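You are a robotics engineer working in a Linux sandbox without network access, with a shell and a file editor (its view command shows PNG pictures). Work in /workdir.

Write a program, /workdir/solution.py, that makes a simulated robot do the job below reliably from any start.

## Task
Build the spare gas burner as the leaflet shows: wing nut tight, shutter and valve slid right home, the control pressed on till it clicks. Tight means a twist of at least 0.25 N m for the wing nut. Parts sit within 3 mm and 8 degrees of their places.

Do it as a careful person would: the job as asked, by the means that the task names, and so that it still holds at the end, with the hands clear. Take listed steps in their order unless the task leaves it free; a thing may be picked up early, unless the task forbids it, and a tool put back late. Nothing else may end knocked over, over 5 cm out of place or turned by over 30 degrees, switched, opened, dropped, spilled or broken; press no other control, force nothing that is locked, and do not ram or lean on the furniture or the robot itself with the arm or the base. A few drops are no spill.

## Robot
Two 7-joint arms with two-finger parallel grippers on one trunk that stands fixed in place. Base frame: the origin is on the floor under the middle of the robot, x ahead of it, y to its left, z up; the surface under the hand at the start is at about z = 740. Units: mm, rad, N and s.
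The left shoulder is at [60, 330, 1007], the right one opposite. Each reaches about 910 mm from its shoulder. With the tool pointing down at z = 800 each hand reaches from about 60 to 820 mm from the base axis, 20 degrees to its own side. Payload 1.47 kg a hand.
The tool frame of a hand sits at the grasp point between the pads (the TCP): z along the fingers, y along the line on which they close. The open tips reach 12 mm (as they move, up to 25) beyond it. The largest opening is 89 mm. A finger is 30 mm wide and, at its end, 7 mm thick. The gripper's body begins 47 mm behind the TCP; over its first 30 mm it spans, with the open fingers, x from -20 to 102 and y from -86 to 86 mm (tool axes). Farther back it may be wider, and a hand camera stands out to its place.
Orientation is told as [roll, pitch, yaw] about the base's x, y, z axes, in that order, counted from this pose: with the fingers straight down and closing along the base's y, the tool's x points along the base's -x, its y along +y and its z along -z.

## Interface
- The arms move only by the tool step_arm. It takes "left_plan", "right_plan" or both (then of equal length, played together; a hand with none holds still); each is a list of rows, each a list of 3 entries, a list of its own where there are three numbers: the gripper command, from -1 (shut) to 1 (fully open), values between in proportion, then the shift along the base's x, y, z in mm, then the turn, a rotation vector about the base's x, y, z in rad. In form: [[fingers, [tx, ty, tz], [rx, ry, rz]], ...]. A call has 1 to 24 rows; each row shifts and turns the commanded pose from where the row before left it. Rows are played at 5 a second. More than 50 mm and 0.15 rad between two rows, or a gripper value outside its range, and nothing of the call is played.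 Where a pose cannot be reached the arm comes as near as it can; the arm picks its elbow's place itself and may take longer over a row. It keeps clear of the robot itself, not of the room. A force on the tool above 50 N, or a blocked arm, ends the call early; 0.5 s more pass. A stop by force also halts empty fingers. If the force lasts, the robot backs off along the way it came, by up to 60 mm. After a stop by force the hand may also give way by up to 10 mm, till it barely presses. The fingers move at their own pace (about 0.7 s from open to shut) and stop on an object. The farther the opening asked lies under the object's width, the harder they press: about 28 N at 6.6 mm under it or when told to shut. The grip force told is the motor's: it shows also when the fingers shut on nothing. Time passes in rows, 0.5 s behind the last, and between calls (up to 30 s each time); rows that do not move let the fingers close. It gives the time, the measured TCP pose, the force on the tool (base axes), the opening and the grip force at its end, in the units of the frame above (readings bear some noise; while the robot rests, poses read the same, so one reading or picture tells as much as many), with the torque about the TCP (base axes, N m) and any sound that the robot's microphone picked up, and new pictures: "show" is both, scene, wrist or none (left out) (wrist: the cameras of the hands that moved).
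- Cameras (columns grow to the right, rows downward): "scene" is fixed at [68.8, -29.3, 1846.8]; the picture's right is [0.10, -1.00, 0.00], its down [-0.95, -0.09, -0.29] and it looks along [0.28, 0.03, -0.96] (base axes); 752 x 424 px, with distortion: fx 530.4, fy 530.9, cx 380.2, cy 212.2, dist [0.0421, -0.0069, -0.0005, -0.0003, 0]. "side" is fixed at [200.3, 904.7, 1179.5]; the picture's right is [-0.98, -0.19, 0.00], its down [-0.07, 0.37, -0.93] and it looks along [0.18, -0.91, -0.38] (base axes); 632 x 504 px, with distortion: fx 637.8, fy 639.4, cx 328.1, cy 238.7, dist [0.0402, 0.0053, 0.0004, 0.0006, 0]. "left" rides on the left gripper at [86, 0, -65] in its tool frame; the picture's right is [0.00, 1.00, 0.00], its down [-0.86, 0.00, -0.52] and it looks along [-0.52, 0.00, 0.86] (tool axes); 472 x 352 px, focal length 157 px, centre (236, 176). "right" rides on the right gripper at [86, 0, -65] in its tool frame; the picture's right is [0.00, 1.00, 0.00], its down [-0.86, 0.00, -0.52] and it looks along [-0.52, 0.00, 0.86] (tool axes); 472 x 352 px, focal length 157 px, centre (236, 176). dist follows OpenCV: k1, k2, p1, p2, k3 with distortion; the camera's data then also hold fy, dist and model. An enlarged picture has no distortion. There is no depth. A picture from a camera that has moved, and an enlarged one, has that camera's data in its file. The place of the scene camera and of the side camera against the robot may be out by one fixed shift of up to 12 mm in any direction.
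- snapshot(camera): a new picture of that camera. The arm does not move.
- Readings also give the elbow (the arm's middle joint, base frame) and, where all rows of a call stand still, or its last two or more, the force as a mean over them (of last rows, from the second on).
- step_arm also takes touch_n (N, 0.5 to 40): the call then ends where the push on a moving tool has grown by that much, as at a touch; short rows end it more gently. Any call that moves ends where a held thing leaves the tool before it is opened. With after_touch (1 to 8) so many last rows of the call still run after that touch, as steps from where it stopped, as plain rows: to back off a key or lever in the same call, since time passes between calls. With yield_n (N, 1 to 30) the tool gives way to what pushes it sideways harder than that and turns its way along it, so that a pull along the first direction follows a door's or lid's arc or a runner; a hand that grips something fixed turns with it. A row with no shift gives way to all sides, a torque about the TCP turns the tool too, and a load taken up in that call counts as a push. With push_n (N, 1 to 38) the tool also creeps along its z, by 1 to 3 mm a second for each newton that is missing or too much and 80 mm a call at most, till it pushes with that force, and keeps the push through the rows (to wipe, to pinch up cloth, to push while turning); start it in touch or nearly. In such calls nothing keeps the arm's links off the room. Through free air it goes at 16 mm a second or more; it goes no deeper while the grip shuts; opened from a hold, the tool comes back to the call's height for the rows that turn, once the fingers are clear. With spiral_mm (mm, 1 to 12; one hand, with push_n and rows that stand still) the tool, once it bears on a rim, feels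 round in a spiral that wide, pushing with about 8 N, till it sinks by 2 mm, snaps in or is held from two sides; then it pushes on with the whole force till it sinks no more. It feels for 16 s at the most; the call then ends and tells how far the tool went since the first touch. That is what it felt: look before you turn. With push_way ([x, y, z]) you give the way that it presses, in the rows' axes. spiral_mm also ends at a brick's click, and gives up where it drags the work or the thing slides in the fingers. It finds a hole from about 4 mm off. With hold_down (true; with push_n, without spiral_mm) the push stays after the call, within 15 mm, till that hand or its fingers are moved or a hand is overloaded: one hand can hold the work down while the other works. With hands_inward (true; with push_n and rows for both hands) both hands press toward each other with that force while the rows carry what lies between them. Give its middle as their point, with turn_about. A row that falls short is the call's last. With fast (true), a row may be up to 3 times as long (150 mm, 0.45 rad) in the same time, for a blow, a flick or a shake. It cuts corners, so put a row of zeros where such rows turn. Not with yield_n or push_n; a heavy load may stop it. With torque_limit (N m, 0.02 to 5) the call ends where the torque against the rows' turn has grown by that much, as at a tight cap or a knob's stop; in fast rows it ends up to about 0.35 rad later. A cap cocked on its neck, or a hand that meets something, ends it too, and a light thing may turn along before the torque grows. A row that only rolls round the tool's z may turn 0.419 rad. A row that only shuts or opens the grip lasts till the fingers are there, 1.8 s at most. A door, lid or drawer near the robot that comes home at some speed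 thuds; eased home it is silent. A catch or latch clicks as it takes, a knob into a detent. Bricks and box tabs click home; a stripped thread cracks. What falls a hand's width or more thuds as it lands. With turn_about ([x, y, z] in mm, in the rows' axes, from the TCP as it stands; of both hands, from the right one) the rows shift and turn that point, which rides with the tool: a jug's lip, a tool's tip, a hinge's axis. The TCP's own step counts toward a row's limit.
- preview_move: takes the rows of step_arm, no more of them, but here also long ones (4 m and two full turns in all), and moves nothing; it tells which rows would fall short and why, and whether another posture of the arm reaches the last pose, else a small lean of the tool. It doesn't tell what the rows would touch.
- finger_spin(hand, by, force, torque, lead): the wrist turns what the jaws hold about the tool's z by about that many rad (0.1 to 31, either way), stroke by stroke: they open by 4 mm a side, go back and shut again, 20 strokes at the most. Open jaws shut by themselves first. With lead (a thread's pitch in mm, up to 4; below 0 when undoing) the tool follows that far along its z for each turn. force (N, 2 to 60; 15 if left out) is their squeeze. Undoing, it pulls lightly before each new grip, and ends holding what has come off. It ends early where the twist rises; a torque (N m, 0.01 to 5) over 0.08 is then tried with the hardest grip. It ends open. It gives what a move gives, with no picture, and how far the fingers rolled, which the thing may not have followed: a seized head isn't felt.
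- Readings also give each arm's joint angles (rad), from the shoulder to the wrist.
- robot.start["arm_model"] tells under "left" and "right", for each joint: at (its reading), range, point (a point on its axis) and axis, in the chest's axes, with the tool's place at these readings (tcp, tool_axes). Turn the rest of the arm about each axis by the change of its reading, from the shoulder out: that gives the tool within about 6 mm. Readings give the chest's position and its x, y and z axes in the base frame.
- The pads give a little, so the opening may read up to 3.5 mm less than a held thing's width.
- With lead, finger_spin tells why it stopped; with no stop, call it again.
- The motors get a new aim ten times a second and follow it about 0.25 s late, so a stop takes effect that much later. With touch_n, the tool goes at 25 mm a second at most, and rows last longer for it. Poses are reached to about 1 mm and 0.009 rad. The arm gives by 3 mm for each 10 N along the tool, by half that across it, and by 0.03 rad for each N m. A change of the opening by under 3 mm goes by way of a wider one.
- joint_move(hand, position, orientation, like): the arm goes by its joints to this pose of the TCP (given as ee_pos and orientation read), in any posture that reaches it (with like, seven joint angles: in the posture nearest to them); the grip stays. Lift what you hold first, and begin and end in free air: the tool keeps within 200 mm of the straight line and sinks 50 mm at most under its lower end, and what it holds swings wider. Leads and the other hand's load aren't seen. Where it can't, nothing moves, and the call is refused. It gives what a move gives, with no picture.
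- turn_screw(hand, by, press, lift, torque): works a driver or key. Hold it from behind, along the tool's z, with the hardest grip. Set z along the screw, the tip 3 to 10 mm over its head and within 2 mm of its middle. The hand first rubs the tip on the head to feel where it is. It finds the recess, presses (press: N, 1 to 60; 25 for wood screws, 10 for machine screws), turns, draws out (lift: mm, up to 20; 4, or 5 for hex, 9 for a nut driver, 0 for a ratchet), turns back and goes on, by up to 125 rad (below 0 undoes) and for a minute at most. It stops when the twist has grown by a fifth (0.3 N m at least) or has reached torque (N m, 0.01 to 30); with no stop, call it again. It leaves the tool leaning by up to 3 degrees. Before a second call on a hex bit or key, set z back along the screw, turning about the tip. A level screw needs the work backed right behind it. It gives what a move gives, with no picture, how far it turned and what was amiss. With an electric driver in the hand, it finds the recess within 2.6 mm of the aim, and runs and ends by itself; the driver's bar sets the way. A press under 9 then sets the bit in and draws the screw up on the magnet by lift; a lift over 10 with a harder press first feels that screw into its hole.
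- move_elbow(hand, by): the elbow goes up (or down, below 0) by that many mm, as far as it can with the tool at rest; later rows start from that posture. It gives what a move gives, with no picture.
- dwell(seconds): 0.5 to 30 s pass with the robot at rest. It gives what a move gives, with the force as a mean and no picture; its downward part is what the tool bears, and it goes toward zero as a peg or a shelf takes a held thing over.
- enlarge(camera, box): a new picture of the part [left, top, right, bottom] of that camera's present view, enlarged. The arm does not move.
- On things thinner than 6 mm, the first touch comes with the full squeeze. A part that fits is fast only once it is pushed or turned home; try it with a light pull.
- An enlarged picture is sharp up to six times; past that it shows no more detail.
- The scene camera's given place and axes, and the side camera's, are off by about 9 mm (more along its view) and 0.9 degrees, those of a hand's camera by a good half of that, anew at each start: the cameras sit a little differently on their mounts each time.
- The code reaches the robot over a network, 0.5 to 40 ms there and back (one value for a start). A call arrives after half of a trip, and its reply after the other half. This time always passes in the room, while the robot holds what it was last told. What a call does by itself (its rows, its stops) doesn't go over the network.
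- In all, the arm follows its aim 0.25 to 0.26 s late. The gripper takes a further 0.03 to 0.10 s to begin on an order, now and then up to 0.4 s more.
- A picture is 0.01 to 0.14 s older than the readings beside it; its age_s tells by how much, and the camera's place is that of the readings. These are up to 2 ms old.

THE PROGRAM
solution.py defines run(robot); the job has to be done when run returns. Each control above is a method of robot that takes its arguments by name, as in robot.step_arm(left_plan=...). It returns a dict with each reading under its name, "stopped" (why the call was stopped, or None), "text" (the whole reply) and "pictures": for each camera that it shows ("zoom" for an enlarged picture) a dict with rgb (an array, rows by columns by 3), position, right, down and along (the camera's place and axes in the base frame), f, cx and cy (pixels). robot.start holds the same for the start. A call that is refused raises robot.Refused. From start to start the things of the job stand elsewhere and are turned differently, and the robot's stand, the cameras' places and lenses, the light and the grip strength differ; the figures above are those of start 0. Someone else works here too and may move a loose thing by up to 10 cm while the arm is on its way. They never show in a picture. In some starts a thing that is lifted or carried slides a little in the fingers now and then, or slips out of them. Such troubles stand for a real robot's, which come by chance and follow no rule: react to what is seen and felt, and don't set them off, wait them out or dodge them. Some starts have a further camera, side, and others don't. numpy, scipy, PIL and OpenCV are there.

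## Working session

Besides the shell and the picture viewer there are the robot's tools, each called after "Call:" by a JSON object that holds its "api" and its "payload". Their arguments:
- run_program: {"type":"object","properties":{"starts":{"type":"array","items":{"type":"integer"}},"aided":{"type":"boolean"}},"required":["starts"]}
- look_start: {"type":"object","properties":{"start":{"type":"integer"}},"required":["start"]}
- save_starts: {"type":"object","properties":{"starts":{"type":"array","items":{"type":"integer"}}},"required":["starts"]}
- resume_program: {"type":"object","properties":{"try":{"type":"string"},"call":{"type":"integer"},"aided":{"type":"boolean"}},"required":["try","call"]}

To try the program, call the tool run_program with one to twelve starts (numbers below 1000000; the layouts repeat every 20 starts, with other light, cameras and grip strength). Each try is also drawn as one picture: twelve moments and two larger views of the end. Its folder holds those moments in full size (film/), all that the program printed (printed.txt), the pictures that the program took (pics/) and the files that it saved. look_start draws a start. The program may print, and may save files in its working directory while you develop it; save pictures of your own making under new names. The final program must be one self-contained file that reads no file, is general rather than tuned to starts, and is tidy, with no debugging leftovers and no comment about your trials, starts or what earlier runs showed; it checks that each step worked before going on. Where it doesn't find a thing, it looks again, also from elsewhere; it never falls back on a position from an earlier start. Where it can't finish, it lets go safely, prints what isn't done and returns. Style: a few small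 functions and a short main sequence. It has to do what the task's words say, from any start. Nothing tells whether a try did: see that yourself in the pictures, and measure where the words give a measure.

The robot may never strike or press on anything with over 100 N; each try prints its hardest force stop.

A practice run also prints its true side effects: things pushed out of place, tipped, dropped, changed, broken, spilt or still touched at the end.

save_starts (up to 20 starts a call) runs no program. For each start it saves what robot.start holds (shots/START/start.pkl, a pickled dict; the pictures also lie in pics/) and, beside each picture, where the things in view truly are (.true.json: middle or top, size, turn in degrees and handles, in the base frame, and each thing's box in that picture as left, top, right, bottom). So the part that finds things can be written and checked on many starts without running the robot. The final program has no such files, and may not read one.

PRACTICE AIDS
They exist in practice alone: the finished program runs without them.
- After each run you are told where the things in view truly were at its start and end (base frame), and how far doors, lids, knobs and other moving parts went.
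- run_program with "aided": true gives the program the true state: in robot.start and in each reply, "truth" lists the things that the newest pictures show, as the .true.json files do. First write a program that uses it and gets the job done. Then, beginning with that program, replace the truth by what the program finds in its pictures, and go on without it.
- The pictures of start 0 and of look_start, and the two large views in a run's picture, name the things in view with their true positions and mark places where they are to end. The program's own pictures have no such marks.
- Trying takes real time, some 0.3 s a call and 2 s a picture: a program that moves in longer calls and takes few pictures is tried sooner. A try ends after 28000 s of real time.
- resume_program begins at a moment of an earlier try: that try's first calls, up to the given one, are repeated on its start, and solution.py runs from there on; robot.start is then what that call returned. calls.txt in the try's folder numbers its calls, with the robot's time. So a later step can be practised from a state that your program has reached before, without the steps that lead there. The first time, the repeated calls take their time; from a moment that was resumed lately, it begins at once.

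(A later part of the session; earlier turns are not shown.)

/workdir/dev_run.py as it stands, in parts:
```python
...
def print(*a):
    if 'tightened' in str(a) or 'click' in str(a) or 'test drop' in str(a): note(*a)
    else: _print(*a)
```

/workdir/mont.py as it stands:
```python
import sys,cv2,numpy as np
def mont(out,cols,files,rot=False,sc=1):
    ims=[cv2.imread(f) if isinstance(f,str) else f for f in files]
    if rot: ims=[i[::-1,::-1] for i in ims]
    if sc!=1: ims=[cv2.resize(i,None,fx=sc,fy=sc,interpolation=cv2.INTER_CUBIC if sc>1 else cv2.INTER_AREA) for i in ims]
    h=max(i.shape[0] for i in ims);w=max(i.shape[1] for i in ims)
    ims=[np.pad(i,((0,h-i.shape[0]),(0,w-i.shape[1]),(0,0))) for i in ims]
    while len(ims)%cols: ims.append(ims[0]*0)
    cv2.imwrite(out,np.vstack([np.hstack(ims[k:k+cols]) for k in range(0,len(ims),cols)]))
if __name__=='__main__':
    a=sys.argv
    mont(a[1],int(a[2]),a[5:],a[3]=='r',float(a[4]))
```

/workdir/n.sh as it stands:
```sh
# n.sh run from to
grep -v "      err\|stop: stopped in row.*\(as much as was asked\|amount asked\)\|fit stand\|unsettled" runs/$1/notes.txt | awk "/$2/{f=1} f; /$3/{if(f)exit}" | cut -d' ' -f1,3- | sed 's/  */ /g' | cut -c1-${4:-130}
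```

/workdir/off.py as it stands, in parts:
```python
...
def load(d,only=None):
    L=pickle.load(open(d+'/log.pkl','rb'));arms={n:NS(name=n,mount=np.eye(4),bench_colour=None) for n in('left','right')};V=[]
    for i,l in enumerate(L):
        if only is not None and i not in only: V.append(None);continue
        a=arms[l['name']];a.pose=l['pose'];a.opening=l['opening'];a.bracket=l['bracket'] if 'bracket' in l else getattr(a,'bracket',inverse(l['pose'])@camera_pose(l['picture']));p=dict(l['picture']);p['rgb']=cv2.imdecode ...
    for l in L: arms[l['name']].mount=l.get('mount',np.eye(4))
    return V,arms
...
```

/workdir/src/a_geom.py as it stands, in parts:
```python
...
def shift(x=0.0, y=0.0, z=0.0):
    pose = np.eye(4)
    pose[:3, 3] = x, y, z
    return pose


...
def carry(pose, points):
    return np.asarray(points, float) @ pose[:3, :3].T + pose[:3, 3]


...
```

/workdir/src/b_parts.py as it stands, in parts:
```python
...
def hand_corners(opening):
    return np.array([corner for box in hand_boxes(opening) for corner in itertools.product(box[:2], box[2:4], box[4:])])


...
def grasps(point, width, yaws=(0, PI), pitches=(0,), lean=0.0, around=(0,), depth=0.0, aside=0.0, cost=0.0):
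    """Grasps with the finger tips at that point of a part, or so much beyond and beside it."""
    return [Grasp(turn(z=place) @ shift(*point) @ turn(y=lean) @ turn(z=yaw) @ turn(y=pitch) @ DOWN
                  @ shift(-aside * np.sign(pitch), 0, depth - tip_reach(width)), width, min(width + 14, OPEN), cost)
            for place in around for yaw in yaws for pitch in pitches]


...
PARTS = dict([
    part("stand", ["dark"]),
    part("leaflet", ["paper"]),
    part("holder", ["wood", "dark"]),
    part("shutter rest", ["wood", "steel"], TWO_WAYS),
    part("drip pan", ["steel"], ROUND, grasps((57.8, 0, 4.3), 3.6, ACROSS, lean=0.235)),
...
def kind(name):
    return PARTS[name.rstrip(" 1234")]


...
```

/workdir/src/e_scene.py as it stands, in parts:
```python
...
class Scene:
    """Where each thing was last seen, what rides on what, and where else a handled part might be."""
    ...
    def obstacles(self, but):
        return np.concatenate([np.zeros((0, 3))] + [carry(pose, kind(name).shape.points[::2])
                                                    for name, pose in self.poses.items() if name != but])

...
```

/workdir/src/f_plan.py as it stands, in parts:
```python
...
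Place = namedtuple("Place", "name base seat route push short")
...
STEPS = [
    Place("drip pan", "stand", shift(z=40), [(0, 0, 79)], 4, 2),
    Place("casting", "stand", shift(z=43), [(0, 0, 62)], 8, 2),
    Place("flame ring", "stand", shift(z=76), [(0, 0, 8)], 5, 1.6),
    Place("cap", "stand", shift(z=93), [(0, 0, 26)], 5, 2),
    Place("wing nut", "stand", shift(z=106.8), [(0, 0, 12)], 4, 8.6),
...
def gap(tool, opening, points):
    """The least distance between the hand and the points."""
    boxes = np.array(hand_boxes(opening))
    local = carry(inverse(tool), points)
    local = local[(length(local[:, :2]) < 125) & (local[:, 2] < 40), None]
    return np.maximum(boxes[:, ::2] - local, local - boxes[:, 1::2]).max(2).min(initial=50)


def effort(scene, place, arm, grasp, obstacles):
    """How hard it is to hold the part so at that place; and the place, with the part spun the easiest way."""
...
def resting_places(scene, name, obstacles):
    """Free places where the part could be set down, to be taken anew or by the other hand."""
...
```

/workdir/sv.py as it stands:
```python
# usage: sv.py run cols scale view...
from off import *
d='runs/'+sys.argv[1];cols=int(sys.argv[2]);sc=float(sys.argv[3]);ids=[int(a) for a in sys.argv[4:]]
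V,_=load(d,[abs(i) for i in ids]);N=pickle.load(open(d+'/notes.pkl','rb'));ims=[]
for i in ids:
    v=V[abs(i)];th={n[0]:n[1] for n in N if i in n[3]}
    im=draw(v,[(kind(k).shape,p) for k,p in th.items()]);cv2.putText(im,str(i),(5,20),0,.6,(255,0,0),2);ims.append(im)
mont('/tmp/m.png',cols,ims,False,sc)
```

View /tmp/m.png

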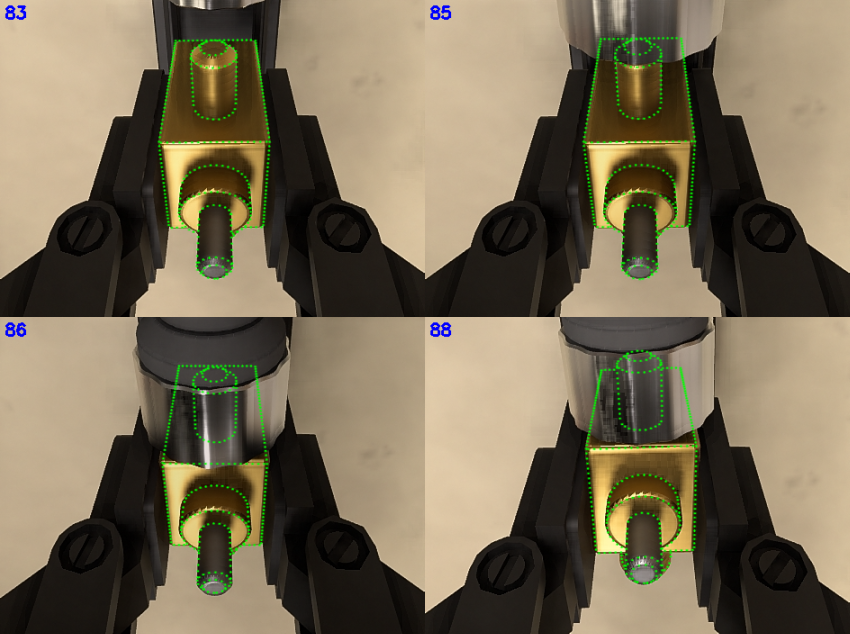

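```bash
cd /workdir && for s in 112 115; do echo == $s; sh n.sh 019_start$s "plan shutter" "SETBACK valve" 170 | tail -12; done; grep -h -B4 "sit right" runs/019_start1*/notes.txt | cut -c1-150
```

```text
== 112
439 fit shutter [76] 0.84 [513.3 -151.0 823.3] moved [0.1 -1.2 -0.1 | -0.6 0.9 -0.1]
447 after [-0.4 0.8 -0.0 | 0.3 -0.3 0.5] [-1.1 -1.3 -0.1] True
448 fit shutter [78] 0.88 [513.9 -125.8 809.1] moved [-0.0 0.1 0.0 | -1.1 -0.2 -0.2]
450 leant [0.0 -4.8 -0.1]
455 fit shutter [79, 81] 0.90 [512.9 -124.9 808.5] moved [-1.0 0.9 -0.5 | 0.5 -0.2 0.3]
455 seated shutter [-0.3 -0.3 -0.5] 1.03
455 seated shutter [-0.3 -0.3 -0.5] 1.03
455 plan valve right 0 0.06 0.94 0.00 stand
459 fit valve [82] 0.84 [333.2 -283.3 740.0] moved [2.3 -0.1 -0.0 | -0.0 -0.0 0.5]
469 grip 24.30 [-0.4 -0.3 -0.1] [0.274, -0.213, -0.12, 2.93, -0.075, 0.422, -1.398] -1.44
473 TROUBLE stopped in row 2 (right hand): the force on the tool changed by as much as was asked; the commanded pose now lies on the row's line, as far along as the tool 
477 SETBACK valve stopped in row 1 (right hand): the force on the tool changed by as much as was asked; the commanded pose now lies on the row's line, as far along as the
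== 115
618 fit valve [97] 0.93 [539.4 -175.1 777.9] moved [-0.7 -2.7 -1.2 | -7.4 0.9 -0.3]
625 after [0.8 4.5 -0.4 | 0.5 -0.7 0.3] [0.5 1.0 -1.9] True
626 fit valve [98] 0.71 [541.0 -172.4 777.1] moved [-0.5 0.1 -4.6 | -4.5 1.0 0.3]
631 after [-3.1 0.5 -0.5 | -0.1 -0.1 0.1] [-0.5 -0.3 -3.8] True
632 fit valve [99] 0.66 [546.8 -164.1 782.8] moved [1.4 4.3 1.0 | 3.9 -1.1 -0.9]
633 fit valve [100] 0.83 [545.1 -180.1 784.1] moved [-1.7 -15.9 1.3 | -22.1 1.9 2.3]
640 after [1.5 14.5 -3.1 | -0.2 -0.5 -0.2] [-0.5 -1.5 -0.3] True
641 fit valve [101] 0.81 [541.0 -183.7 787.3] moved [0.2 -1.3 3.0 | -0.1 0.2 -0.7]
644 after [-2.3 0.6 1.0 | 0.6 -0.1 0.1] [0.9 0.3 -5.6] True
645 fit valve [102] 0.80 [544.1 -171.7 775.3] moved [-0.4 -3.1 -5.0 | -7.0 0.5 0.5]
646 TROUBLE it does not go in
650 SETBACK valve stopped in row 2 (right hand): the force on the tool changed by as much as was asked; the commanded pose now lies on the row's line, as far along as the
698 888.1   fit pot support 2 [121] 0.84 [578.6 79.6 781.7] moved [2.8 -3.5 -0.4 | -2.6 -2.3 0.7]
702 892.5   fit stand [123] 0.64 [502.9 -1.8 740.0] moved [-0.1 -0.2 -0.0 | -0.0 -0.0 -0.1]
703 892.5   fit pot support 2 [122, 124] 0.76 [579.1 78.7 781.9] moved [0.5 -0.9 0.2 | 1.0 -0.7 0.4]
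703 892.5 seated pot support 2 [3.4 0.7 -0.5] 3.64
703 892.5 SETBACK pot support 2 it does not seem to sit right
--
755 972.0   fit pot support 3 [132] 0.92 [421.8 72.8 781.5] moved [3.9 3.3 -0.5 | 2.6 -3.3 1.3]
759 976.3   fit stand [134] 0.64 [503.0 -2.8 740.0] moved [0.1 0.2 -0.0 | 0.0 0.0 0.0]
760 976.3   fit pot support 3 [133, 135] 0.79 [421.4 74.3 782.2] moved [-0.4 1.5 0.7 | 0.7 2.3 -0.8]
760 976.3 seated pot support 3 [-1.0 2.9 -0.7] 3.85
760 976.3 SETBACK pot support 3 it does not seem to sit right
--
849 1101.0   fit pot support 4 [148] 0.79 [435.5 -90.5 781.5] moved [4.1 -2.0 -0.3 | -1.6 -3.2 -1.3]
853 1105.4   fit stand [150] 0.70 [503.6 -1.8 740.0] moved [0.0 0.1 -0.0 | -0.0 0.0 -0.0]
854 1105.4   fit pot support 4 [149, 151] 0.79 [435.0 -90.5 781.9] moved [-0.5 -0.0 0.4 | -1.4 1.7 0.8]
854 1105.4 seated pot support 4 [1.1 2.8 -0.9] 3.61
854 1105.4 SETBACK pot support 4 it does not seem to sit right
--
1118 1450.8   fit pot support 1 [165] 0.88 [582.9 15.4 781.9] moved [0.8 1.2 -0.1 | 0.7 -0.5 0.1]
1122 1455.5   fit stand [167] 0.63 [499.9 90.3 740.0] moved [0.2 0.3 -0.0 | -0.0 -0.0 0.0]
1123 1455.5   fit pot support 1 [166, 168] 0.77 [585.1 18.4 781.9] moved [2.2 3.0 0.0 | 0.6 -2.2 -0.3]
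1123 1455.5 seated pot support 1 [-3.0 0.6 -0.7] 3.05
1123 1455.5 SETBACK pot support 1 it does not seem to sit right
--
1229 1593.0   fit pot support 4 [191] 0.80 [427.7 5.6 781.4] moved [4.5 -2.9 -0.4 | -2.3 -3.7 -1.4]
1233 1597.4   fit stand [193] 0.69 [500.2 90.7 740.0] moved [0.7 -0.2 -0.0 | -0.0 0.0 -0.1]
1234 1597.4   fit pot support 4 [192, 194] 0.79 [428.4 4.8 781.9] moved [0.7 -0.8 0.5 | -1.3 2.3 1.0]
1234 1597.4 seated pot support 4 [0.9 2.8 -0.8] 3.57
1234 1597.4 SETBACK pot support 4 it does not seem to sit right
--
604 790.0   fit pot support 2 [106] 0.89 [696.9 166.4 781.8] moved [-0.0 -0.2 -0.1 | -0.1 -0.0 0.1]
608 794.5   fit stand [108] 0.60 [623.7 82.3 740.0] moved [-0.1 -0.1 -0.0 | -0.0 -0.0 0.0]
609 794.5   fit pot support 2 [107, 109] 0.79 [700.2 163.2 781.5] moved [3.3 -3.2 -0.4 | -0.7 -3.0 0.5]
609 794.5 seated pot support 2 [2.9 0.3 -1.2] 3.33
609 794.5 SETBACK pot support 2 it does not seem to sit right
```

```bash
cd /workdir && awk '$1>=469 && $1<=523' runs/019_start112/notes.txt | cut -c1-170; sed -n '470,479p' runs/019_start112/calls.txt | cut -c1-260; ls runs/019_start112 runs/019_start112/film
```

```text
469 618.3 grip 24.30 [-0.4 -0.3 -0.1] [0.274, -0.213, -0.12, 2.93, -0.075, 0.422, -1.398] -1.44
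473 625.1    stop: stopped in row 2 (right hand): the force on the tool changed by as much as was asked; the commanded pose now l
473 625.1 TROUBLE stopped in row 2 (right hand): the force on the tool changed by as much as was asked; the commanded pose now lies on the row's line, as far along as the
477 630.9    stop: stopped in row 1 (right hand): the force on the tool changed by as much as was asked; the commanded pose now l
477 630.9 SETBACK valve stopped in row 1 (right hand): the force on the tool changed by as much as was asked; the commanded pose now lies on the row's line, as far along 
495 652.9 locate valve 0.84 0.67 [329.4 -242.3 770.9] [-0.0 -0.0 1.0] 83
495 652.9 plan valve right 0 0.05 0.94 0.00 stand
500 666.6   fit valve [87] 0.81 [329.9 -244.3 741.4] moved [0.5 -1.2 -0.0 | 0.0 -0.0 -0.6]
504 670.0       err 3 [0.4 -0.2 -0.4 | 0.1 -0.0 -0.3]
511 678.2       unsettled [-0.6 0.4 -0.2 | 0.0 -0.0 -0.3]
512 679.1 grip 23.80 [1.2 1.1 0.9] [0.681, -0.208, -0.422, 2.904, -0.199, 0.438, -1.215] -1.35
516 686.4 carried 23.80 [0.4 0.2 -1.2] [0.693, 0.239, -0.374, 2.166, 0.129, 0.752, -1.41] -1.32
517 686.4   fit valve [88] 0.81 [517.6 -175.9 799.4] moved [-0.0 -1.3 -0.7 | 0.0 -0.1 -0.6]
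518 686.4   fit stand [89] 0.80 [504.9 -1.9 740.0] moved [1.2 0.2 -0.0 | 0.0 -0.0 -0.2]
520 688.9       err 2 [-0.4 0.3 0.3 | 0.1 -0.2 -0.4]
520 688.9       err 0 [-0.4 0.3 0.0 | 0.1 -0.2 -0.4]
521 690.2    stop: stopped in row 4 (right hand): the force on the tool changed by as much as was asked; the commanded pose now l
521 690.2 after [-0.0 0.3 -7.2 | 0.1 -0.2 -0.4] [-0.4 -0.9 -1.3] True
522 690.2   fit valve [90] 0.81 [517.5 -173.3 787.2] moved [-0.1 0.7 -0.1 | 0.9 0.1 -0.2]
470 619.5 s step_arm
471 620.6 s step_arm
472 623.3 s step_arm
473 625.1 s step_arm
474 626.3 s step_arm
475 627.5 s step_arm
476 630.0 s step_arm
477 630.9 s step_arm
478 631.8 s step_arm
479 633.7 s step_arm
runs/019_start112:
calls.txt
drop802.png
film
film.png
log.pkl
notes.pkl
notes.txt
pics
printed.txt
solution.py
states.pkl
stock.pkl

runs/019_start112/film:
00_0s.png
01_36s.png
02_85s.png
03_139s.png
04_201s.png
05_283s.png
06_392s.png
07_541s.png
08_743s.png
09_871s.png
10_1018s.png
11_1148s.png
```

```bash
cd /workdir && cat > solution.py <<'E'
import cv2, numpy as np
def run(robot):
    def show(o,tag):
        print(tag,o['right_ee_pos'],o['right_orientation'],o['right_wrist_force'],o['right_width'],o['right_joint angles'],o.get('stopped'))
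    show(robot.start,'start')
    for k in range(2):
        o=robot.snapshot(camera='right');cv2.imwrite(f'w{k}.png',o['pictures']['right']['rgb'][:,:,::-1])
        print([(t['centre'],t['yaw'],t['tilt']) for t in o['truth'] if 'valve' in t['name']])
        o=robot.enlarge(camera='scene',box=[280,60,560,220]);cv2.imwrite(f's{k}.png',o['pictures']['zoom']['rgb'][:,:,::-1])
        if k==0:
            for i in range(8):
                show(robot.step_arm(right_plan=[[-1,[0,0,-5],[0,0,0]]],touch_n=8),i)
E
```

```text
(no output)
```

Call:
{"api": "resume_program", "payload": {"try": "019_start112", "call": 472, "aided": true}}

```text
start 112: the program ran to its end; ended at 630 s after 12 calls; force stops 0; side effects: gb valve is still touched; picture: runs/020_start112/film.png
truly, at the start (base frame, mm): burner stand middle [508.0, -53.0, 798.0], turned -85.0 degrees; drip pan middle [336.0, -483.0, 747.0], turned -94.0 degrees; burner casting middle [317.0, -26.0, 760.0], turned -84.0 degrees; flame ring middle [476.0, -308.0, 749.0], turned -124.0 degrees; burner cap middle [550.0, -529.0, 747.0], turned -147.0 degrees; wind shield middle [490.0, 280.0, 770.0], turned 69.0 degrees; gas valve middle [333.0, -282.0, 769.0], turned -86.0 degrees; air shutter middle [325.0, -163.0, 761.0], turned -12.0 degrees; pot support middle [332.0, 246.0, 793.0], turned 171.0 degrees; pot support middle [325.0, 202.0, 793.0], turned 171.0 degrees; pot support middle [318.0, 159.0, 793.0], turned 171.0 degrees; pot support middle [311.0, 115.0, 793.0], turned 171.0 degrees; wing nut middle [394.0, -329.0, 749.0], turned 85.0 degrees; gas control middle [289.0, -361.0, 749.0], turned -63.0 degrees; support holder middle [313.0, 182.0, 760.0], turned -99.0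 degrees; shutter rest middle [325.0, -163.0, 745.0], turned -102.0 degrees
truly, at the end (base frame, mm): burner stand middle [508.0, -53.0, 798.0], turned -85.0 degrees; drip pan middle [503.0, -2.0, 787.0], turned 29.0 degrees; burner casting middle [507.0, -50.0, 803.0], turned -85.0 degrees; flame ring middle [503.0, -1.0, 824.0], turned -85.0 degrees; burner cap middle [503.0, -2.0, 840.0], turned -114.0 degrees; wind shield middle [503.0, -1.0, 810.0], turned -85.0 degrees; gas valve middle [516.0, -163.0, 813.0], turned -83.0 degrees; air shutter middle [513.0, -125.0, 808.0], turned -175.0 degrees; pot support middle [332.0, 246.0, 793.0], turned 171.0 degrees; pot support middle [325.0, 202.0, 793.0], turned 171.0 degrees; pot support middle [318.0, 159.0, 793.0], turned 171.0 degrees; pot support middle [311.0, 115.0, 793.0], turned 171.0 degrees; wing nut middle [503.0, -2.0, 856.0], turned 59.0 degrees; gas control middle [289.0, -361.0, 749.0], turned -63.0 degrees; shutter rest middle [325.0, -163.0, 745.0], turned -102.0 degrees; leaflet middle [757.0, -2.0, 873.0], turned -93.0 degrees
start [516.6, -175.5, 880.2] [-0.002, -0.007, -1.492] [0.0, 0.2, -1.1] 16.2 [0.363, 0.148, -0.035, 2.124, -0.002, 0.873, -1.319] None
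[([516.0, -163.0, 842.0], -85.0, 0)]
0 [516.8, -175.6, 874.1] [-0.002, -0.007, -1.494] [0.4, -0.4, -1.9] 16.2 [0.363, 0.159, -0.035, 2.131, 0.0, 0.857, -1.321] None
1 [516.1, -176.2, 869.0] [-0.002, -0.007, -1.494] [-0.2, 0.0, -1.6] 16.2 [0.361, 0.164, -0.035, 2.14, 0.0, 0.841, -1.321] None
2 [516.7, -177.4, 864.9] [-0.002, -0.007, -1.492] [-0.1, -0.4, -0.5] 16.2 [0.36, 0.173, -0.035, 2.142, 0.0, 0.831, -1.325] None
3 [516.8, -178.8, 861.5] [-0.002, -0.007, -1.496] [-0.2, -4.2, 0.5] 16.2 [0.358, 0.176, -0.037, 2.147, -0.002, 0.82, -1.323] None
4 [517.2, -180.2, 856.8] [0.0, -0.009, -1.496] [0.8, -5.6, 1.7] 16.2 [0.356, 0.183, -0.038, 2.154, -0.002, 0.806, -1.325] None
5 [517.4, -181.6, 850.3] [-0.002, -0.005, -1.496] [2.9, -5.7, -0.8] 16.2 [0.354, 0.195, -0.038, 2.159, 0.003, 0.789, -1.332] None
6 [517.6, -181.6, 850.0] [-0.002, -0.005, -1.494] [0.0, -0.3, -0.6] 16.2 [0.351, 0.197, -0.037, 2.159, 0.003, 0.789, -1.335] stopped in row 1 (right hand): the force on the tool changed by as much as was asked; the commanded pose now lies on the row's line, as far along as the tool got
7 [518.2, -181.5, 849.6] [-0.004, -0.005, -1.494] [0.5, -0.3, -2.0] 16.2 [0.349, 0.199, -0.035, 2.157, 0.003, 0.791, -1.337] stopped in row 1 (right hand): the force on the tool changed by as much as was asked; the commanded pose now lies on the row's line, as far along as the tool got
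[([516.0, -163.0, 813.0], -83.0, 27)]
```

```bash
cd /workdir && grep "locate valve\|SETBACK\|plan valve\|grip\|TROUBLE" runs/019_start111/notes.txt | tail -22 | cut -c1-150; tail -30 runs/019_start111/notes.txt | cut -c1-120 | grep -v " fit "; grep "locate valve\|SETBACK\|plan valve\|grip\|TROUBLE\|DROP" runs/019_start115/notes.txt | tail -40 | cut -c1-130; cat st.py
```

```text
118 164.3 SETBACK drip pan it slipped out of the fingers
147 211.3 grip 4.30 [0.3 -0.6 -0.3] [0.283, 0.077, -0.527, 2.683, 0.721, 0.33, 0.014] 0.28
181 255.5 grip 20.80 [-2.0 0.3 -0.3] [1.004, 0.419, 0.065, 2.068, -0.045, 0.654, -0.543] -0.57
214 296.2 grip 80.00 [0.5 0.5 -0.1] [0.454, 0.501, -0.318, 2.047, 0.258, 0.63, -0.171] 0.01
257 343.9 grip 28.00 [-0.9 0.6 -0.2] [0.152, 0.602, -0.393, 1.862, 0.333, 0.747, -0.415] -0.20
291 384.9 grip 16.70 [0.6 0.1 0.9] [0.37, 0.237, -0.209, 2.417, 0.103, 0.494, -1.634] -1.56
428 553.8 grip 4.40 [-0.5 0.0 0.4] [-0.202, 0.579, 0.248, 1.735, -0.183, 0.848, -1.913] -2.03
457 595.9 grip 33.20 [0.0 0.0 0.3] [0.546, 0.368, 0.482, 2.227, -0.293, 0.607, -0.396] -0.61
473 614.2 plan valve right 0 0.29 0.82 0.00 stand
493 646.2 grip 24.00 [-0.1 0.1 -0.1] [0.661, -0.225, 0.073, 2.944, 0.04, 0.415, 1.85] 1.88
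624 765.0 TROUBLE it does not go in
726 840.5 SETBACK valve it does not go in
744 862.0 locate valve 0.83 0.69 [258.0 -136.2 770.5] [-0.0 -0.0 1.0] 137
744 862.0 plan valve right 0 0.29 0.82 0.00 stand
760 890.5 grip 23.90 [-0.7 -0.6 0.0] [0.195, -0.26, 0.684, 2.918, 0.361, 0.452, 1.621] 1.88
888 1007.0 TROUBLE it does not go in
1041 1124.8 SETBACK valve it does not go in
1061 1152.3 locate valve 0.76 0.35 [252.0 -127.3 774.5] [0.0 -0.0 1.0] 197
1117 1197.1 locate valve 0.70 0.24 [474.1 -104.9 809.5] [-0.0 -0.0 1.0] 201
1173 1244.0 locate valve 0.70 0.22 [475.1 -104.5 809.5] [0.0 0.0 1.0] 207
1229 1291.4 locate valve 0.70 0.16 [255.9 -134.2 770.5] [0.0 0.0 1.0] 213
1288 1345.1 locate valve 0.73 0.17 [247.9 -126.7 769.5] [-0.0 0.0 1.0] 219
1121 1210.3 swing right [-0.515, -0.377, -0.131, 2.26, -0.047, 1.251, -1.862] [-0.63, -0.368, -0.037, 2.253, -0.009, 1.2
1149 1231.0 swing left [-0.504, -0.372, -0.141, 2.25, -0.056, 1.255, -1.861] [-0.637, -0.368, -0.03, 2.257, -0.012, 1.25
1173 1244.0 locate valve 0.70 0.22 [475.1 -104.5 809.5] [0.0 0.0 1.0] 207
1177 1257.1 swing right [-0.531, -0.368, -0.117, 2.251, -0.051, 1.255, -1.861] [-0.632, -0.365, -0.03, 2.251, -0.017, 1.
1205 1278.2 swing left [-0.431, -0.374, -0.204, 2.248, -0.08, 1.265, -1.834] [-0.634, -0.363, -0.03, 2.248, -0.014, 1.25
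1229 1291.4 locate valve 0.70 0.16 [255.9 -134.2 770.5] [0.0 0.0 1.0] 213
1233 1305.3 swing right [-0.415, -0.379, -0.218, 2.255, -0.087, 1.258, -1.834] [-0.621, -0.367, -0.04, 2.251, -0.017, 1.
1252 1319.3 swing left [-0.009, 0.316, 1.086, 1.658, -0.284, 1.344, -0.449] [0.909, 0.169, 0.01, 1.667, -0.003, 1.304, -
1261 1328.6 swing left [0.377, -0.604, -0.833, 2.229, -0.443, 1.37, -1.497] [-0.637, -0.363, -0.028, 2.248, -0.01, 1.258
1263 1330.2 swing left [-0.635, -0.363, -0.031, 2.248, -0.012, 1.258, -1.902] [-0.635, -0.363, -0.03, 2.248, -0.012, 1.2
1282 1344.2 swing right [-0.021, 0.332, 1.112, 1.656, -0.305, 1.346, -0.44] [0.894, 0.171, 0.031, 1.663, -0.009, 1.309, 
1288 1345.1 locate valve 0.73 0.17 [247.9 -126.7 769.5] [-0.0 0.0 1.0] 219
1288 1345.1 FAILED the valve is not to be seen
1291 1357.6 swing right [0.382, -0.613, -0.838, 2.243, -0.452, 1.36, -1.501] [-0.634, -0.368, -0.033, 2.255, -0.012, 1.2
1293 1359.3 swing right [-0.63, -0.363, -0.035, 2.248, -0.012, 1.258, -1.901] [-0.63, -0.363, -0.035, 2.248, -0.012, 1.2
751 898.5 plan valve left 3 1.51 15.63 0.00 stand
751 898.5 plan valve left 3 1.51 15.63 0.00 stand
770 932.4 grip 60.80 [0.1 0.3 0.6] [0.552, 1.082, 0.572, 1.41, 0.38, 0.185, -1.23] -1.38
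902 1044.5 TROUBLE it does not go in
917 1062.1 SETBACK valve it does not go in
940 1095.8 locate valve 0.82 0.50 [470.0 -313.5 751.6] [0.0 -1.0 0.0] 139
940 1095.8 plan valve left 3 1.52 15.63 0.00 stand
940 1095.8 plan valve left 3 1.52 15.63 0.00 stand
962 1136.4 grip 60.70 [0.1 1.0 0.3] [0.548, 1.079, 0.581, 1.431, 0.405, 0.154, -1.269] -1.42
1091 1250.6 TROUBLE it does not go in
1101 1264.8 SETBACK valve it does not go in
1124 1300.2 locate valve 0.82 0.50 [470.0 -314.3 751.4] [0.1 -1.0 0.0] 164
1124 1300.2 plan valve left 3 1.49 15.62 0.00 stand
1124 1300.2 plan valve left 3 1.49 15.62 0.00 stand
1142 1338.6 grip 61.00 [-0.2 -0.5 -0.3] [0.565, 1.075, 0.562, 1.433, 0.332, 0.129, -1.201] -1.39
1276 1454.6 TROUBLE it does not go in
1287 1469.1 SETBACK valve it does not go in
1310 1502.8 locate valve 0.80 0.56 [470.1 -314.8 751.3] [-0.0 -1.0 0.0] 189
1367 1550.5 plan valve left 3 1.52 15.63 0.00 stand
1367 1550.5 plan valve left 3 1.52 15.63 0.00 stand
1385 1583.5 grip 61.20 [0.0 0.4 0.4] [0.564, 1.086, 0.562, 1.389, 0.422, 0.209, -1.241] -1.36
1532 1717.5 TROUBLE it does not go in
1547 1735.8 SETBACK valve it does not go in
1570 1769.7 locate valve 0.86 0.52 [470.6 -315.8 752.0] [0.0 -1.0 0.0] 225
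1570 1769.7 plan valve left 3 1.50 15.62 0.00 stand
1570 1769.7 plan valve left 3 1.50 15.62 0.00 stand
1593 1812.0 grip 60.60 [0.0 0.2 0.1] [0.571, 1.077, 0.559, 1.421, 0.386, 0.14, -1.229] -1.38
1598 1820.3 DROP at [528.7, -190.0, 880.2] 0.00  [('gas valve', [575.0, -342.0, 752.0], 90)]
1598 1820.3 TROUBLE it slipped out of the fingers
1598 1820.3 SETBACK valve it slipped out of the fingers
1622 1857.3 locate valve 0.87 0.60 [575.8 -342.2 751.7] [0.0 1.0 -0.0] 230
1622 1857.3 plan valve right 6 0.00 60.00 0.00 stand
1622 1857.3 plan valve right 6 0.00 0.13 24.32 None
1631 1877.5 grip 60.60 [-1.3 -0.6 -1.1] [-0.297, 0.48, 0.279, 2.059, -0.211, 0.634, 0.11] -0.04
1701 1936.4 plan valve right 5 1.83 16.45 0.00 stand
1701 1936.4 plan valve right 5 1.83 16.45 0.00 stand
1717 1960.7 grip 61.10 [0.5 -0.7 0.7] [-0.648, 0.696, 0.38, 1.85, 0.613, 1.0, -2.318] -2.30
1721 1971.1 TROUBLE stopped in row 3 (right hand): the force on the tool changed by as much as was asked; the commanded pose now l
1731 1984.9 SETBACK valve stopped in row 3 (right hand): the force on the tool changed by as much as was asked; the commanded pose
1749 2008.5 locate valve 0.83 0.53 [576.6 -347.0 752.4] [-0.0 1.0 -0.0] 248
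import glob,sys,re,collections
P=collections.defaultdict(list);S=[]
for d in sorted(glob.glob(f'runs/{sys.argv[1]}*')):
    n=[];L=open(d+'/notes.txt').readlines()
    for i,l in enumerate(L):
        w=l.split()
        if len(w)<3: continue
        if w[2]=='after': v=[float(x) for x in re.findall(r'-?\d+\.\d',l.split('after')[1])];n.append('%.0f'%(v[0]**2+v[1]**2+v[2]**2)**.5)
        if w[2]=='seated': P[l.split('seated ')[1].split(' [')[0]].append('/'.join(n[:-1]) or '.');n=[]
        if w[2]=='fit' and ('carried' in L[i-1] or ' grip ' in L[i-1]):
            v=[float(x) for x in re.findall(r'-?\d+\.\d+',l.split('moved')[1])];sc=float(re.search(r'\] (\d\.\d\d)',l)[1])
            if max(map(abs,v))>4 or sc<.55: S.append(d.split('start')[1]+' '+L[i-1].split()[2]+' '+re.sub(r' \[\S+ \S+ \S+\] moved','',l.split('fit ')[1].strip()))
for k,v in P.items(): print(k,*v)
print(*S,sep='\n')
```

```bash
cd /workdir && cat off.py && python sv.py 019_start111 2 1.0 197 198 199 200 && echo ok
```

```text
import os
os.environ['OMP_NUM_THREADS']=os.environ['OPENBLAS_NUM_THREADS']='1'
import glob,pickle,json,sys,time
from types import SimpleNamespace as NS
from mont import mont
for f in sorted(glob.glob('/workdir/src/*.py')): exec(open(f).read())
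np.set_printoptions(legacy='1.25',suppress=True,linewidth=170,precision=3)
def load(d,only=None):
    L=pickle.load(open(d+'/log.pkl','rb'));arms={n:NS(name=n,mount=np.eye(4),bench_colour=None) for n in('left','right')};V=[]
    for i,l in enumerate(L):
        if only is not None and i not in only: V.append(None);continue
        a=arms[l['name']];a.pose=l['pose'];a.opening=l['opening'];a.bracket=l['bracket'] if 'bracket' in l else getattr(a,'bracket',inverse(l['pose'])@camera_pose(l['picture']));p=dict(l['picture']);p['rgb']=cv2.imdecode(p['rgb'],1);v=View(p,a);v.rgb=p['rgb'];v.no=i;V.append(v)
    for l in L: arms[l['name']].mount=l.get('mount',np.eye(4))
    return V,arms
def draw(v,things,im=None):
    im=v.rgb[:,:,::-1].copy() if im is None else im
    for sh,pose in things:
        i=sh.visible_edges(carry(inverse(pose),v.camera[:3,3]))[0]
        for q in v.project(carry(pose,sh.points[i])): cv2.circle(im,tuple((np.clip(q,-999,9999)*16).astype(int)),10,(0,255,0),-1,cv2.LINE_AA,4)
    return im
def truth(n):
    T={}
    for f in glob.glob(f'/workdir/shots/{n%20}/pics/*.true.json'):
        for t in json.load(open(f))['things']: T[t['name']]=t
    out={}
    for k,nm,dx,dy in[('stand','burner stand',-51,0),('drip pan',)*2+(0,0),('casting','burner casting',-48.4,0),('flame ring',)*2+(0,0),('cap','burner cap',0,0),('wing nut',)*2+(0,0),('wind shield',)*2+(0,0),('shutter on rest','shutter rest',0,0),('valve','gas valve',0,0),('control','gas control',0,0),('full holder','support holder',20,-90)]:
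        if nm in T: t=T[nm];out[k]=shift(*t['centre'][:2],740)@turn(z=np.radians(t['yaw']+dy))@shift(dx)
    return out
def note(*a): pass
ok
```

View /tmp/m.png

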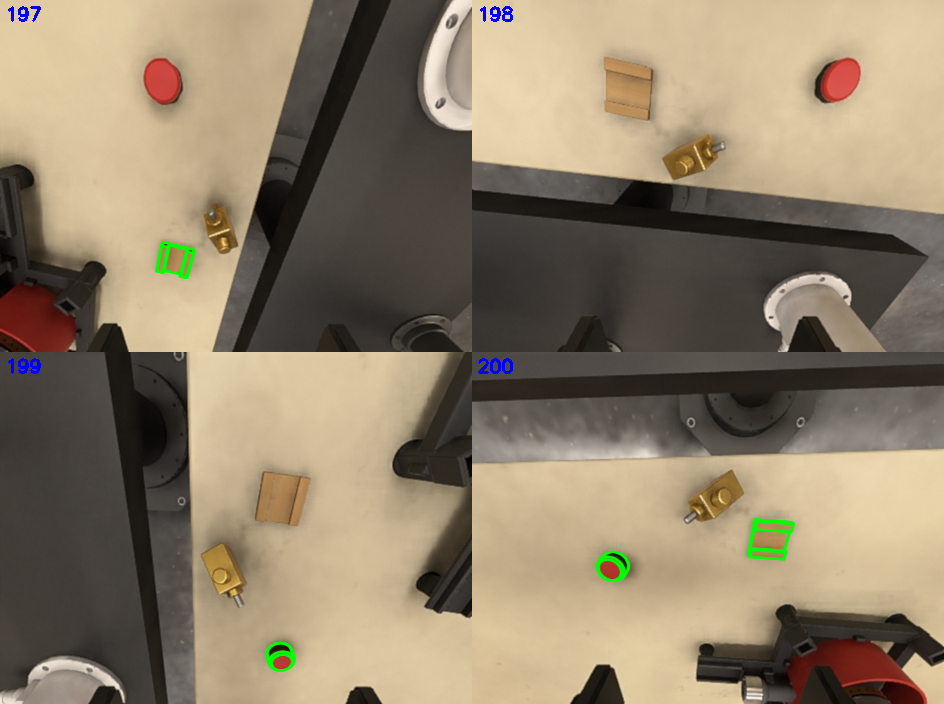

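```bash
cd /workdir && grep -h "DROP at" runs/019*/notes.txt | cut -c1-220; cat > t_e.py <<'E'
from off import *
S=pickle.load(open('runs/019_start115/stock.pkl','rb'))
for s in S[1:]:
    poses,riders,hints,ids,area,wanted=pickle.loads(s)
    tool=poses['stand']@STEPS[7].seat@kind('valve').grasps[0].tool
    print(wanted,ids[0],[(n,round(gap(tool,38,carry(p,kind(n).shape.points)),1),p[:3,3].round()) for n,p in poses.items() if gap(tool,38,carry(p,kind(n).shape.points))<10 and n!='valve'])
E
python t_e.py; grep "locate" runs/019_start115/notes.txt | head -24 | cut -c1-120; cat t_d.py
```

```text
540 687.1 DROP at [459.6, -75.0, 874.4] 0.00  [('gas control', [379.0, -123.0, 749.0], 0)]
661 837.5 DROP at [342.7, 308.7, 875.7] 0.00  [('pot support', [335.0, 395.0, 793.0], 2), ('pot support', [338.0, 351.0, 793.0], 2), ('pot support', [342.0, 307.0, 793.0], 2), ('pot support', [613.0, 51.0, 827.0], 2)]
118 164.3 DROP at [454.6, -331.0, 828.5] 0.00  [('drip pan', [466.0, -386.0, 747.0], 0)]
802 1034.6 DROP at [333.3, 246.3, 887.1] 0.00  [('pot support', [334.0, 246.0, 793.0], 1), ('pot support', [439.0, 53.0, 827.0], 2), ('pot support', [559.0, 62.0, 827.0], 2), ('pot support', [568.0, -57.0, 827.0], 2)]
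569 754.9 DROP at [406.4, 74.5, 872.5] 0.00  [('burner casting', [321.0, 105.0, 760.0], 0)]
604 806.4 DROP at [323.8, 97.4, 853.2] 0.10  [('burner casting', [320.0, 99.0, 760.0], 0)]
1598 1820.3 DROP at [528.7, -190.0, 880.2] 0.00  [('gas valve', [575.0, -342.0, 752.0], 90)]
637 834.9 DROP at [471.1, 413.4, 881.3] 0.10  [('pot support', [450.0, 453.0, 793.0], 2), ('pot support', [469.0, 413.0, 793.0], 2), ('pot support', [680.0, 146.0, 827.0], 2), ('pot support', [688.0, 27.0, 827.0], 2)]
drip pan 15 [('stand', 5.8, array([546., -18., 740.]))]
valve 103 [('stand', 5.8, array([546., -18., 740.])), ('casting', 6.5, array([545., -19., 783.])), ('shutter', 2.6, array([ 543., -141.,  809.]))]
None 112 [('stand', 5.8, array([547., -18., 740.])), ('casting', 6.5, array([546., -18., 783.])), ('shutter', 2.6, array([ 545., -141.,  809.]))]
valve 139 [('stand', 5.8, array([547., -18., 740.])), ('casting', 6.5, array([546., -18., 783.])), ('shutter', 2.6, array([ 544., -141.,  809.]))]
valve 164 [('stand', 5.8, array([544., -17., 740.])), ('casting', 6.5, array([543., -18., 783.])), ('shutter', 2.6, array([ 545., -140.,  809.]))]
valve 189 [('stand', 5.8, array([544., -16., 740.])), ('casting', 6.5, array([544., -17., 783.])), ('shutter', 2.6, array([ 545., -140.,  809.]))]
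None 193 [('stand', 5.8, array([544., -16., 740.])), ('casting', 6.5, array([544., -17., 783.])), ('shutter', 2.6, array([ 545., -140.,  809.]))]
valve 225 [('stand', 5.8, array([544., -16., 740.])), ('casting', 6.5, array([544., -17., 783.])), ('shutter', 2.6, array([ 545., -140.,  809.]))]
valve 230 [('stand', 5.8, array([544., -16., 740.])), ('casting', 6.5, array([544., -17., 783.])), ('shutter', 2.6, array([ 545., -140.,  809.]))]
None 239 [('stand', 5.8, array([544., -16., 740.])), ('casting', 6.5, array([544., -17., 783.])), ('shutter', 2.6, array([ 545., -140.,  809.]))]
valve 248 [('stand', 5.8, array([545., -16., 740.])), ('casting', 6.5, array([544., -17., 783.])), ('shutter', 2.6, array([ 540., -139.,  809.]))]
56 38.5 locate stand 0.86 0.50 [541.4 -62.2 798.1] [-0.0 -0.0 1.0] 0
94 101.0 locate leaflet 0.36 0.81 [805.8 -115.1 873.2] [-0.0 -0.0 1.0] 0
94 101.0 locate wind shield 0.93 0.80 [587.8 215.8 770.1] [-0.0 -0.0 1.0] 0
94 101.0 locate holder 0.80 0.66 [340.0 231.2 790.3] [0.0 -0.0 1.0] 0
94 101.0 locate casting 0.85 0.85 [338.3 28.1 760.8] [0.0 0.0 1.0] 0
94 101.0 locate drip pan 0.97 0.75 [373.7 -443.5 746.9] [0.0 0.0 1.0] 0
94 101.0 locate flame ring 0.98 0.86 [598.1 -282.6 748.5] [-0.0 0.0 1.0] 0
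94 101.0 locate cap 0.88 0.88 [552.4 -511.3 746.7] [-0.0 0.0 1.0] 0
94 101.0 locate shutter rest 0.81 0.59 [398.5 -107.5 758.8] [-0.0 -0.0 1.0] 0
94 101.0 locate valve 0.83 0.59 [400.9 -184.9 769.5] [-0.0 0.0 1.0] 0
94 101.0 locate control 0.93 0.73 [359.2 -262.2 749.1] [-0.0 -0.0 1.0] 0
94 101.0 locate wing nut 0.80 0.53 [483.5 -310.7 749.3] [0.0 -0.0 1.0] 0
131 185.5 locate drip pan 0.97 0.77 [423.3 -525.0 747.1] [-0.0 0.0 1.0] 15
669 817.1 locate valve 0.81 0.53 [447.6 -180.8 751.0] [0.0 -1.0 0.0] 103
940 1095.8 locate valve 0.82 0.50 [470.0 -313.5 751.6] [0.0 -1.0 0.0] 139
1124 1300.2 locate valve 0.82 0.50 [470.0 -314.3 751.4] [0.1 -1.0 0.0] 164
1310 1502.8 locate valve 0.80 0.56 [470.1 -314.8 751.3] [-0.0 -1.0 0.0] 189
1570 1769.7 locate valve 0.86 0.52 [470.6 -315.8 752.0] [0.0 -1.0 0.0] 225
1622 1857.3 locate valve 0.87 0.60 [575.8 -342.2 751.7] [0.0 1.0 -0.0] 230
1749 2008.5 locate valve 0.83 0.53 [576.6 -347.0 752.4] [-0.0 1.0 -0.0] 248
from off import *
import off
class A(Arm):
    def __init__(s,name): s.name=name;s.side=1 if name=='left' else -1;s.shoulder=np.array([60,330*s.side,1007.])
arms=[A('left'),A('right')]
def scene_of(n):
    S=Scene();tr=truth(n);tr['holder']=tr.pop('full holder',None);tr['shutter rest']=tr.pop('shutter on rest',shift(300,0,740))
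    if tr['holder'] is None: tr['holder']=shift(303,341,740)@turn(z=np.radians(-172))
    for k,p in tr.items(): S.remember(k,p)
    S.remember('leaflet',shift(S.poses['stand'][0,3]+150,0,740));return S
if __name__=='__main__':
  for k,P in PARTS.items():
    if len(P.attitudes)>1: print(k,[[round(max([carry(t,hand_corners(g.width))[:,2].min()-740 for s in P.spins if (t:=a@s@g.tool)[2,2]<-.69],default=-99),1) for g in P.grasps if g.cost==1 and g.width>13] for a in P.attitudes])
  for a in arms: p=shift(450,100,900)@turn(z=1)@DOWN;print(a.twist(p),a.side*(heading(p@DOWN)-a.bearing(p))%(2*PI),a.yaw(p))
  for n in range(20):
    S=scene_of(n);out=[];off.note=lambda *a:out.append(a);t=time.time();s=''
    for st in STEPS:
        try: p=make_plan(S,arms,st)
        except Setback as e: print(e)
        o=out[-1];s+=f' {o[2][0]}{o[3]}:{o[4]+o[5]:.1f}'+('' if o[7]=='stand' else f'>{o[7]}');S.riders.pop(st.name,0);S.poses[st.name]=S.poses['stand']@st.seat
    print(n,s,round(time.time()-t))
```

```bash
cd /workdir && cat > t_e.py <<'E'
from t_d import *
S=pickle.load(open('runs/019_start115/stock.pkl','rb'))
poses,riders,hints,ids,area,wanted=pickle.loads(S[4])
sc=Scene();sc.poses,sc.riders=poses,riders
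sc.poses['valve']=shift(470,-313)@kind('valve').attitudes[1]
ob=sc.obstacles('valve');pl=resting_places(sc,'valve',ob);holds=list(itertools.product(arms,kind('valve').grasps))
print(len(pl))
for p in [Place('valve',None,sc.poses['valve'],[(0,0,6)],4,4)]+pl[:10]+[STEPS[7]]:
    print(p.seat[:3,3].round(),p.seat[2,:3].round(1),np.array([effort(sc,p,*h,ob)[0] for h in holds]).round(1))
E
python t_e.py
```

```text
96
[ 470. -313.  752.] [0. 1. 0.] [60.  60.  60.  60.  60.  60.  60.  60.  60.  60.  60.  60.  60.  60.  60.   2.   0.1 60.  60.   0.1]
[ 471. -345.  740.] [0. 0. 1.] [60.  60.   1.6 60.  60.  60.  60.  60.  60.  60.  19.9  0.   2.1 60.   2.  60.  60.  60.  60.  60. ]
[ 471. -344.  740.] [0. 0. 1.] [60.  60.   1.5 60.  60.  60.  60.  60.  60.  60.   0.6  0.   3.2 60.   3.5 60.  60.  60.  60.  60. ]
[ 470. -344.  740.] [0. 0. 1.] [60.  60.   2.9 60.  60.  60.  60.  60.  60.  60.   0.1  0.1 35.  60.  21.7 60.  60.  60.  60.  60. ]
[ 469. -344.  740.] [0. 0. 1.] [60.  60.  60.  60.  57.5 60.  60.  60.  60.  60.   0.   0.5  1.9 60.   8.2 60.  60.  60.  60.  60. ]
[ 469. -345.  740.] [0. 0. 1.] [60.  60.  60.  60.   1.6 60.  60.  60.  60.  60.   0.  19.9  2.  60.   2.1 60.  60.  60.  60.  60. ]
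[ 469. -346.  740.] [0. 0. 1.] [60.  60.  60.  60.   1.5 60.  60.  60.  60.  60.   0.   0.6  3.5 60.   3.2 60.  60.  60.  60.  60. ]
[ 470. -346.  740.] [0. 0. 1.] [60.  60.  60.  60.   2.9 60.  60.  60.  60.  60.   0.1  0.1 21.7 60.  35.  60.  60.  60.  60.  60. ]
[ 471. -346.  740.] [0. 0. 1.] [60.  60.  57.5 60.  60.  60.  60.  60.  60.  60.   0.5  0.   8.2 60.   1.9 60.  60.  60.  60.  60. ]
[ 471. -316.  752.] [0. 1. 0.] [60.  60.  60.  60.  60.  60.  60.  60.  60.  60.  60.  60.  60.  60.  60.   2.   0.1 60.  60.   0.1]
[ 450. -324.  752.] [0. 1. 0.] [60.  60.  60.  60.  60.  60.  60.  60.  60.  60.  60.  60.  60.  60.  60.   3.6  0.  60.  60.   0.5]
[150.   0.  40.] [0. 0. 1.] [ 2.2  1.6 60.  15.6 15.7 60.  60.  60.  60.  60.   0.9  1.2 22.3 24.7 25.1 16.6 60.  60.  60.  60. ]
```

```bash
cd /workdir && cat > t_f.py <<'E'
from t_d import *
for k,P in PARTS.items():
    if len(P.attitudes)>1:
        print(k)
        for a in P.attitudes: print('  ',a[2,:3].round(2),[round(max([carry(t,hand_corners(g.width))[:,2].min()-740 for s in P.spins if (t:=a@s@g.tool)[2,2]<-.5],default=-99),1) for g in P.grasps])
E
python t_f.py
```

```text
shutter
   [-1.  0.  0.] [8.3, 8.3, -10.2, 2.1]
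   [0. 0. 1.] [-99, -99, 0.8, -11.6]
valve
   [0. 0. 1.] [12.0, 12.0, 7.0, -8.1, 7.0, -8.1, -99, -99, -99, -99]
   [0. 1. 0.] [-99, -99, -13.8, -99, -99, 1.3, 3.8, -99, -99, 3.8]
   [ 0. -1.  0.] [-99, -99, -99, 1.3, -13.8, -99, -99, 3.8, 3.8, -99]
control
   [0. 0. 1.] [3.0, 1.3, -11.0, -99, -99]
   [-1.  0.  0.] [-99, -11.0, 1.3, 1.3, -11.0]
   [-0.  0. -1.] [-99, -99, -99, -10.9, 1.4]
pot support
   [0. 1. 0.] [-99, -99, -99, -47.6, -99, -99, -99, -99, -99, -12.0, -99, -99, -99, -99, -14.3, -99, -99, 1.2, 2.0, -99, -99, 2.0]
   [ 0. -1.  0.] [-99, -99, -99, -99, -12.0, -99, -99, -99, -47.6, -99, -99, -99, -99, -99, -99, 1.2, -14.3, -99, -99, 2.0, 2.0, -99]
```

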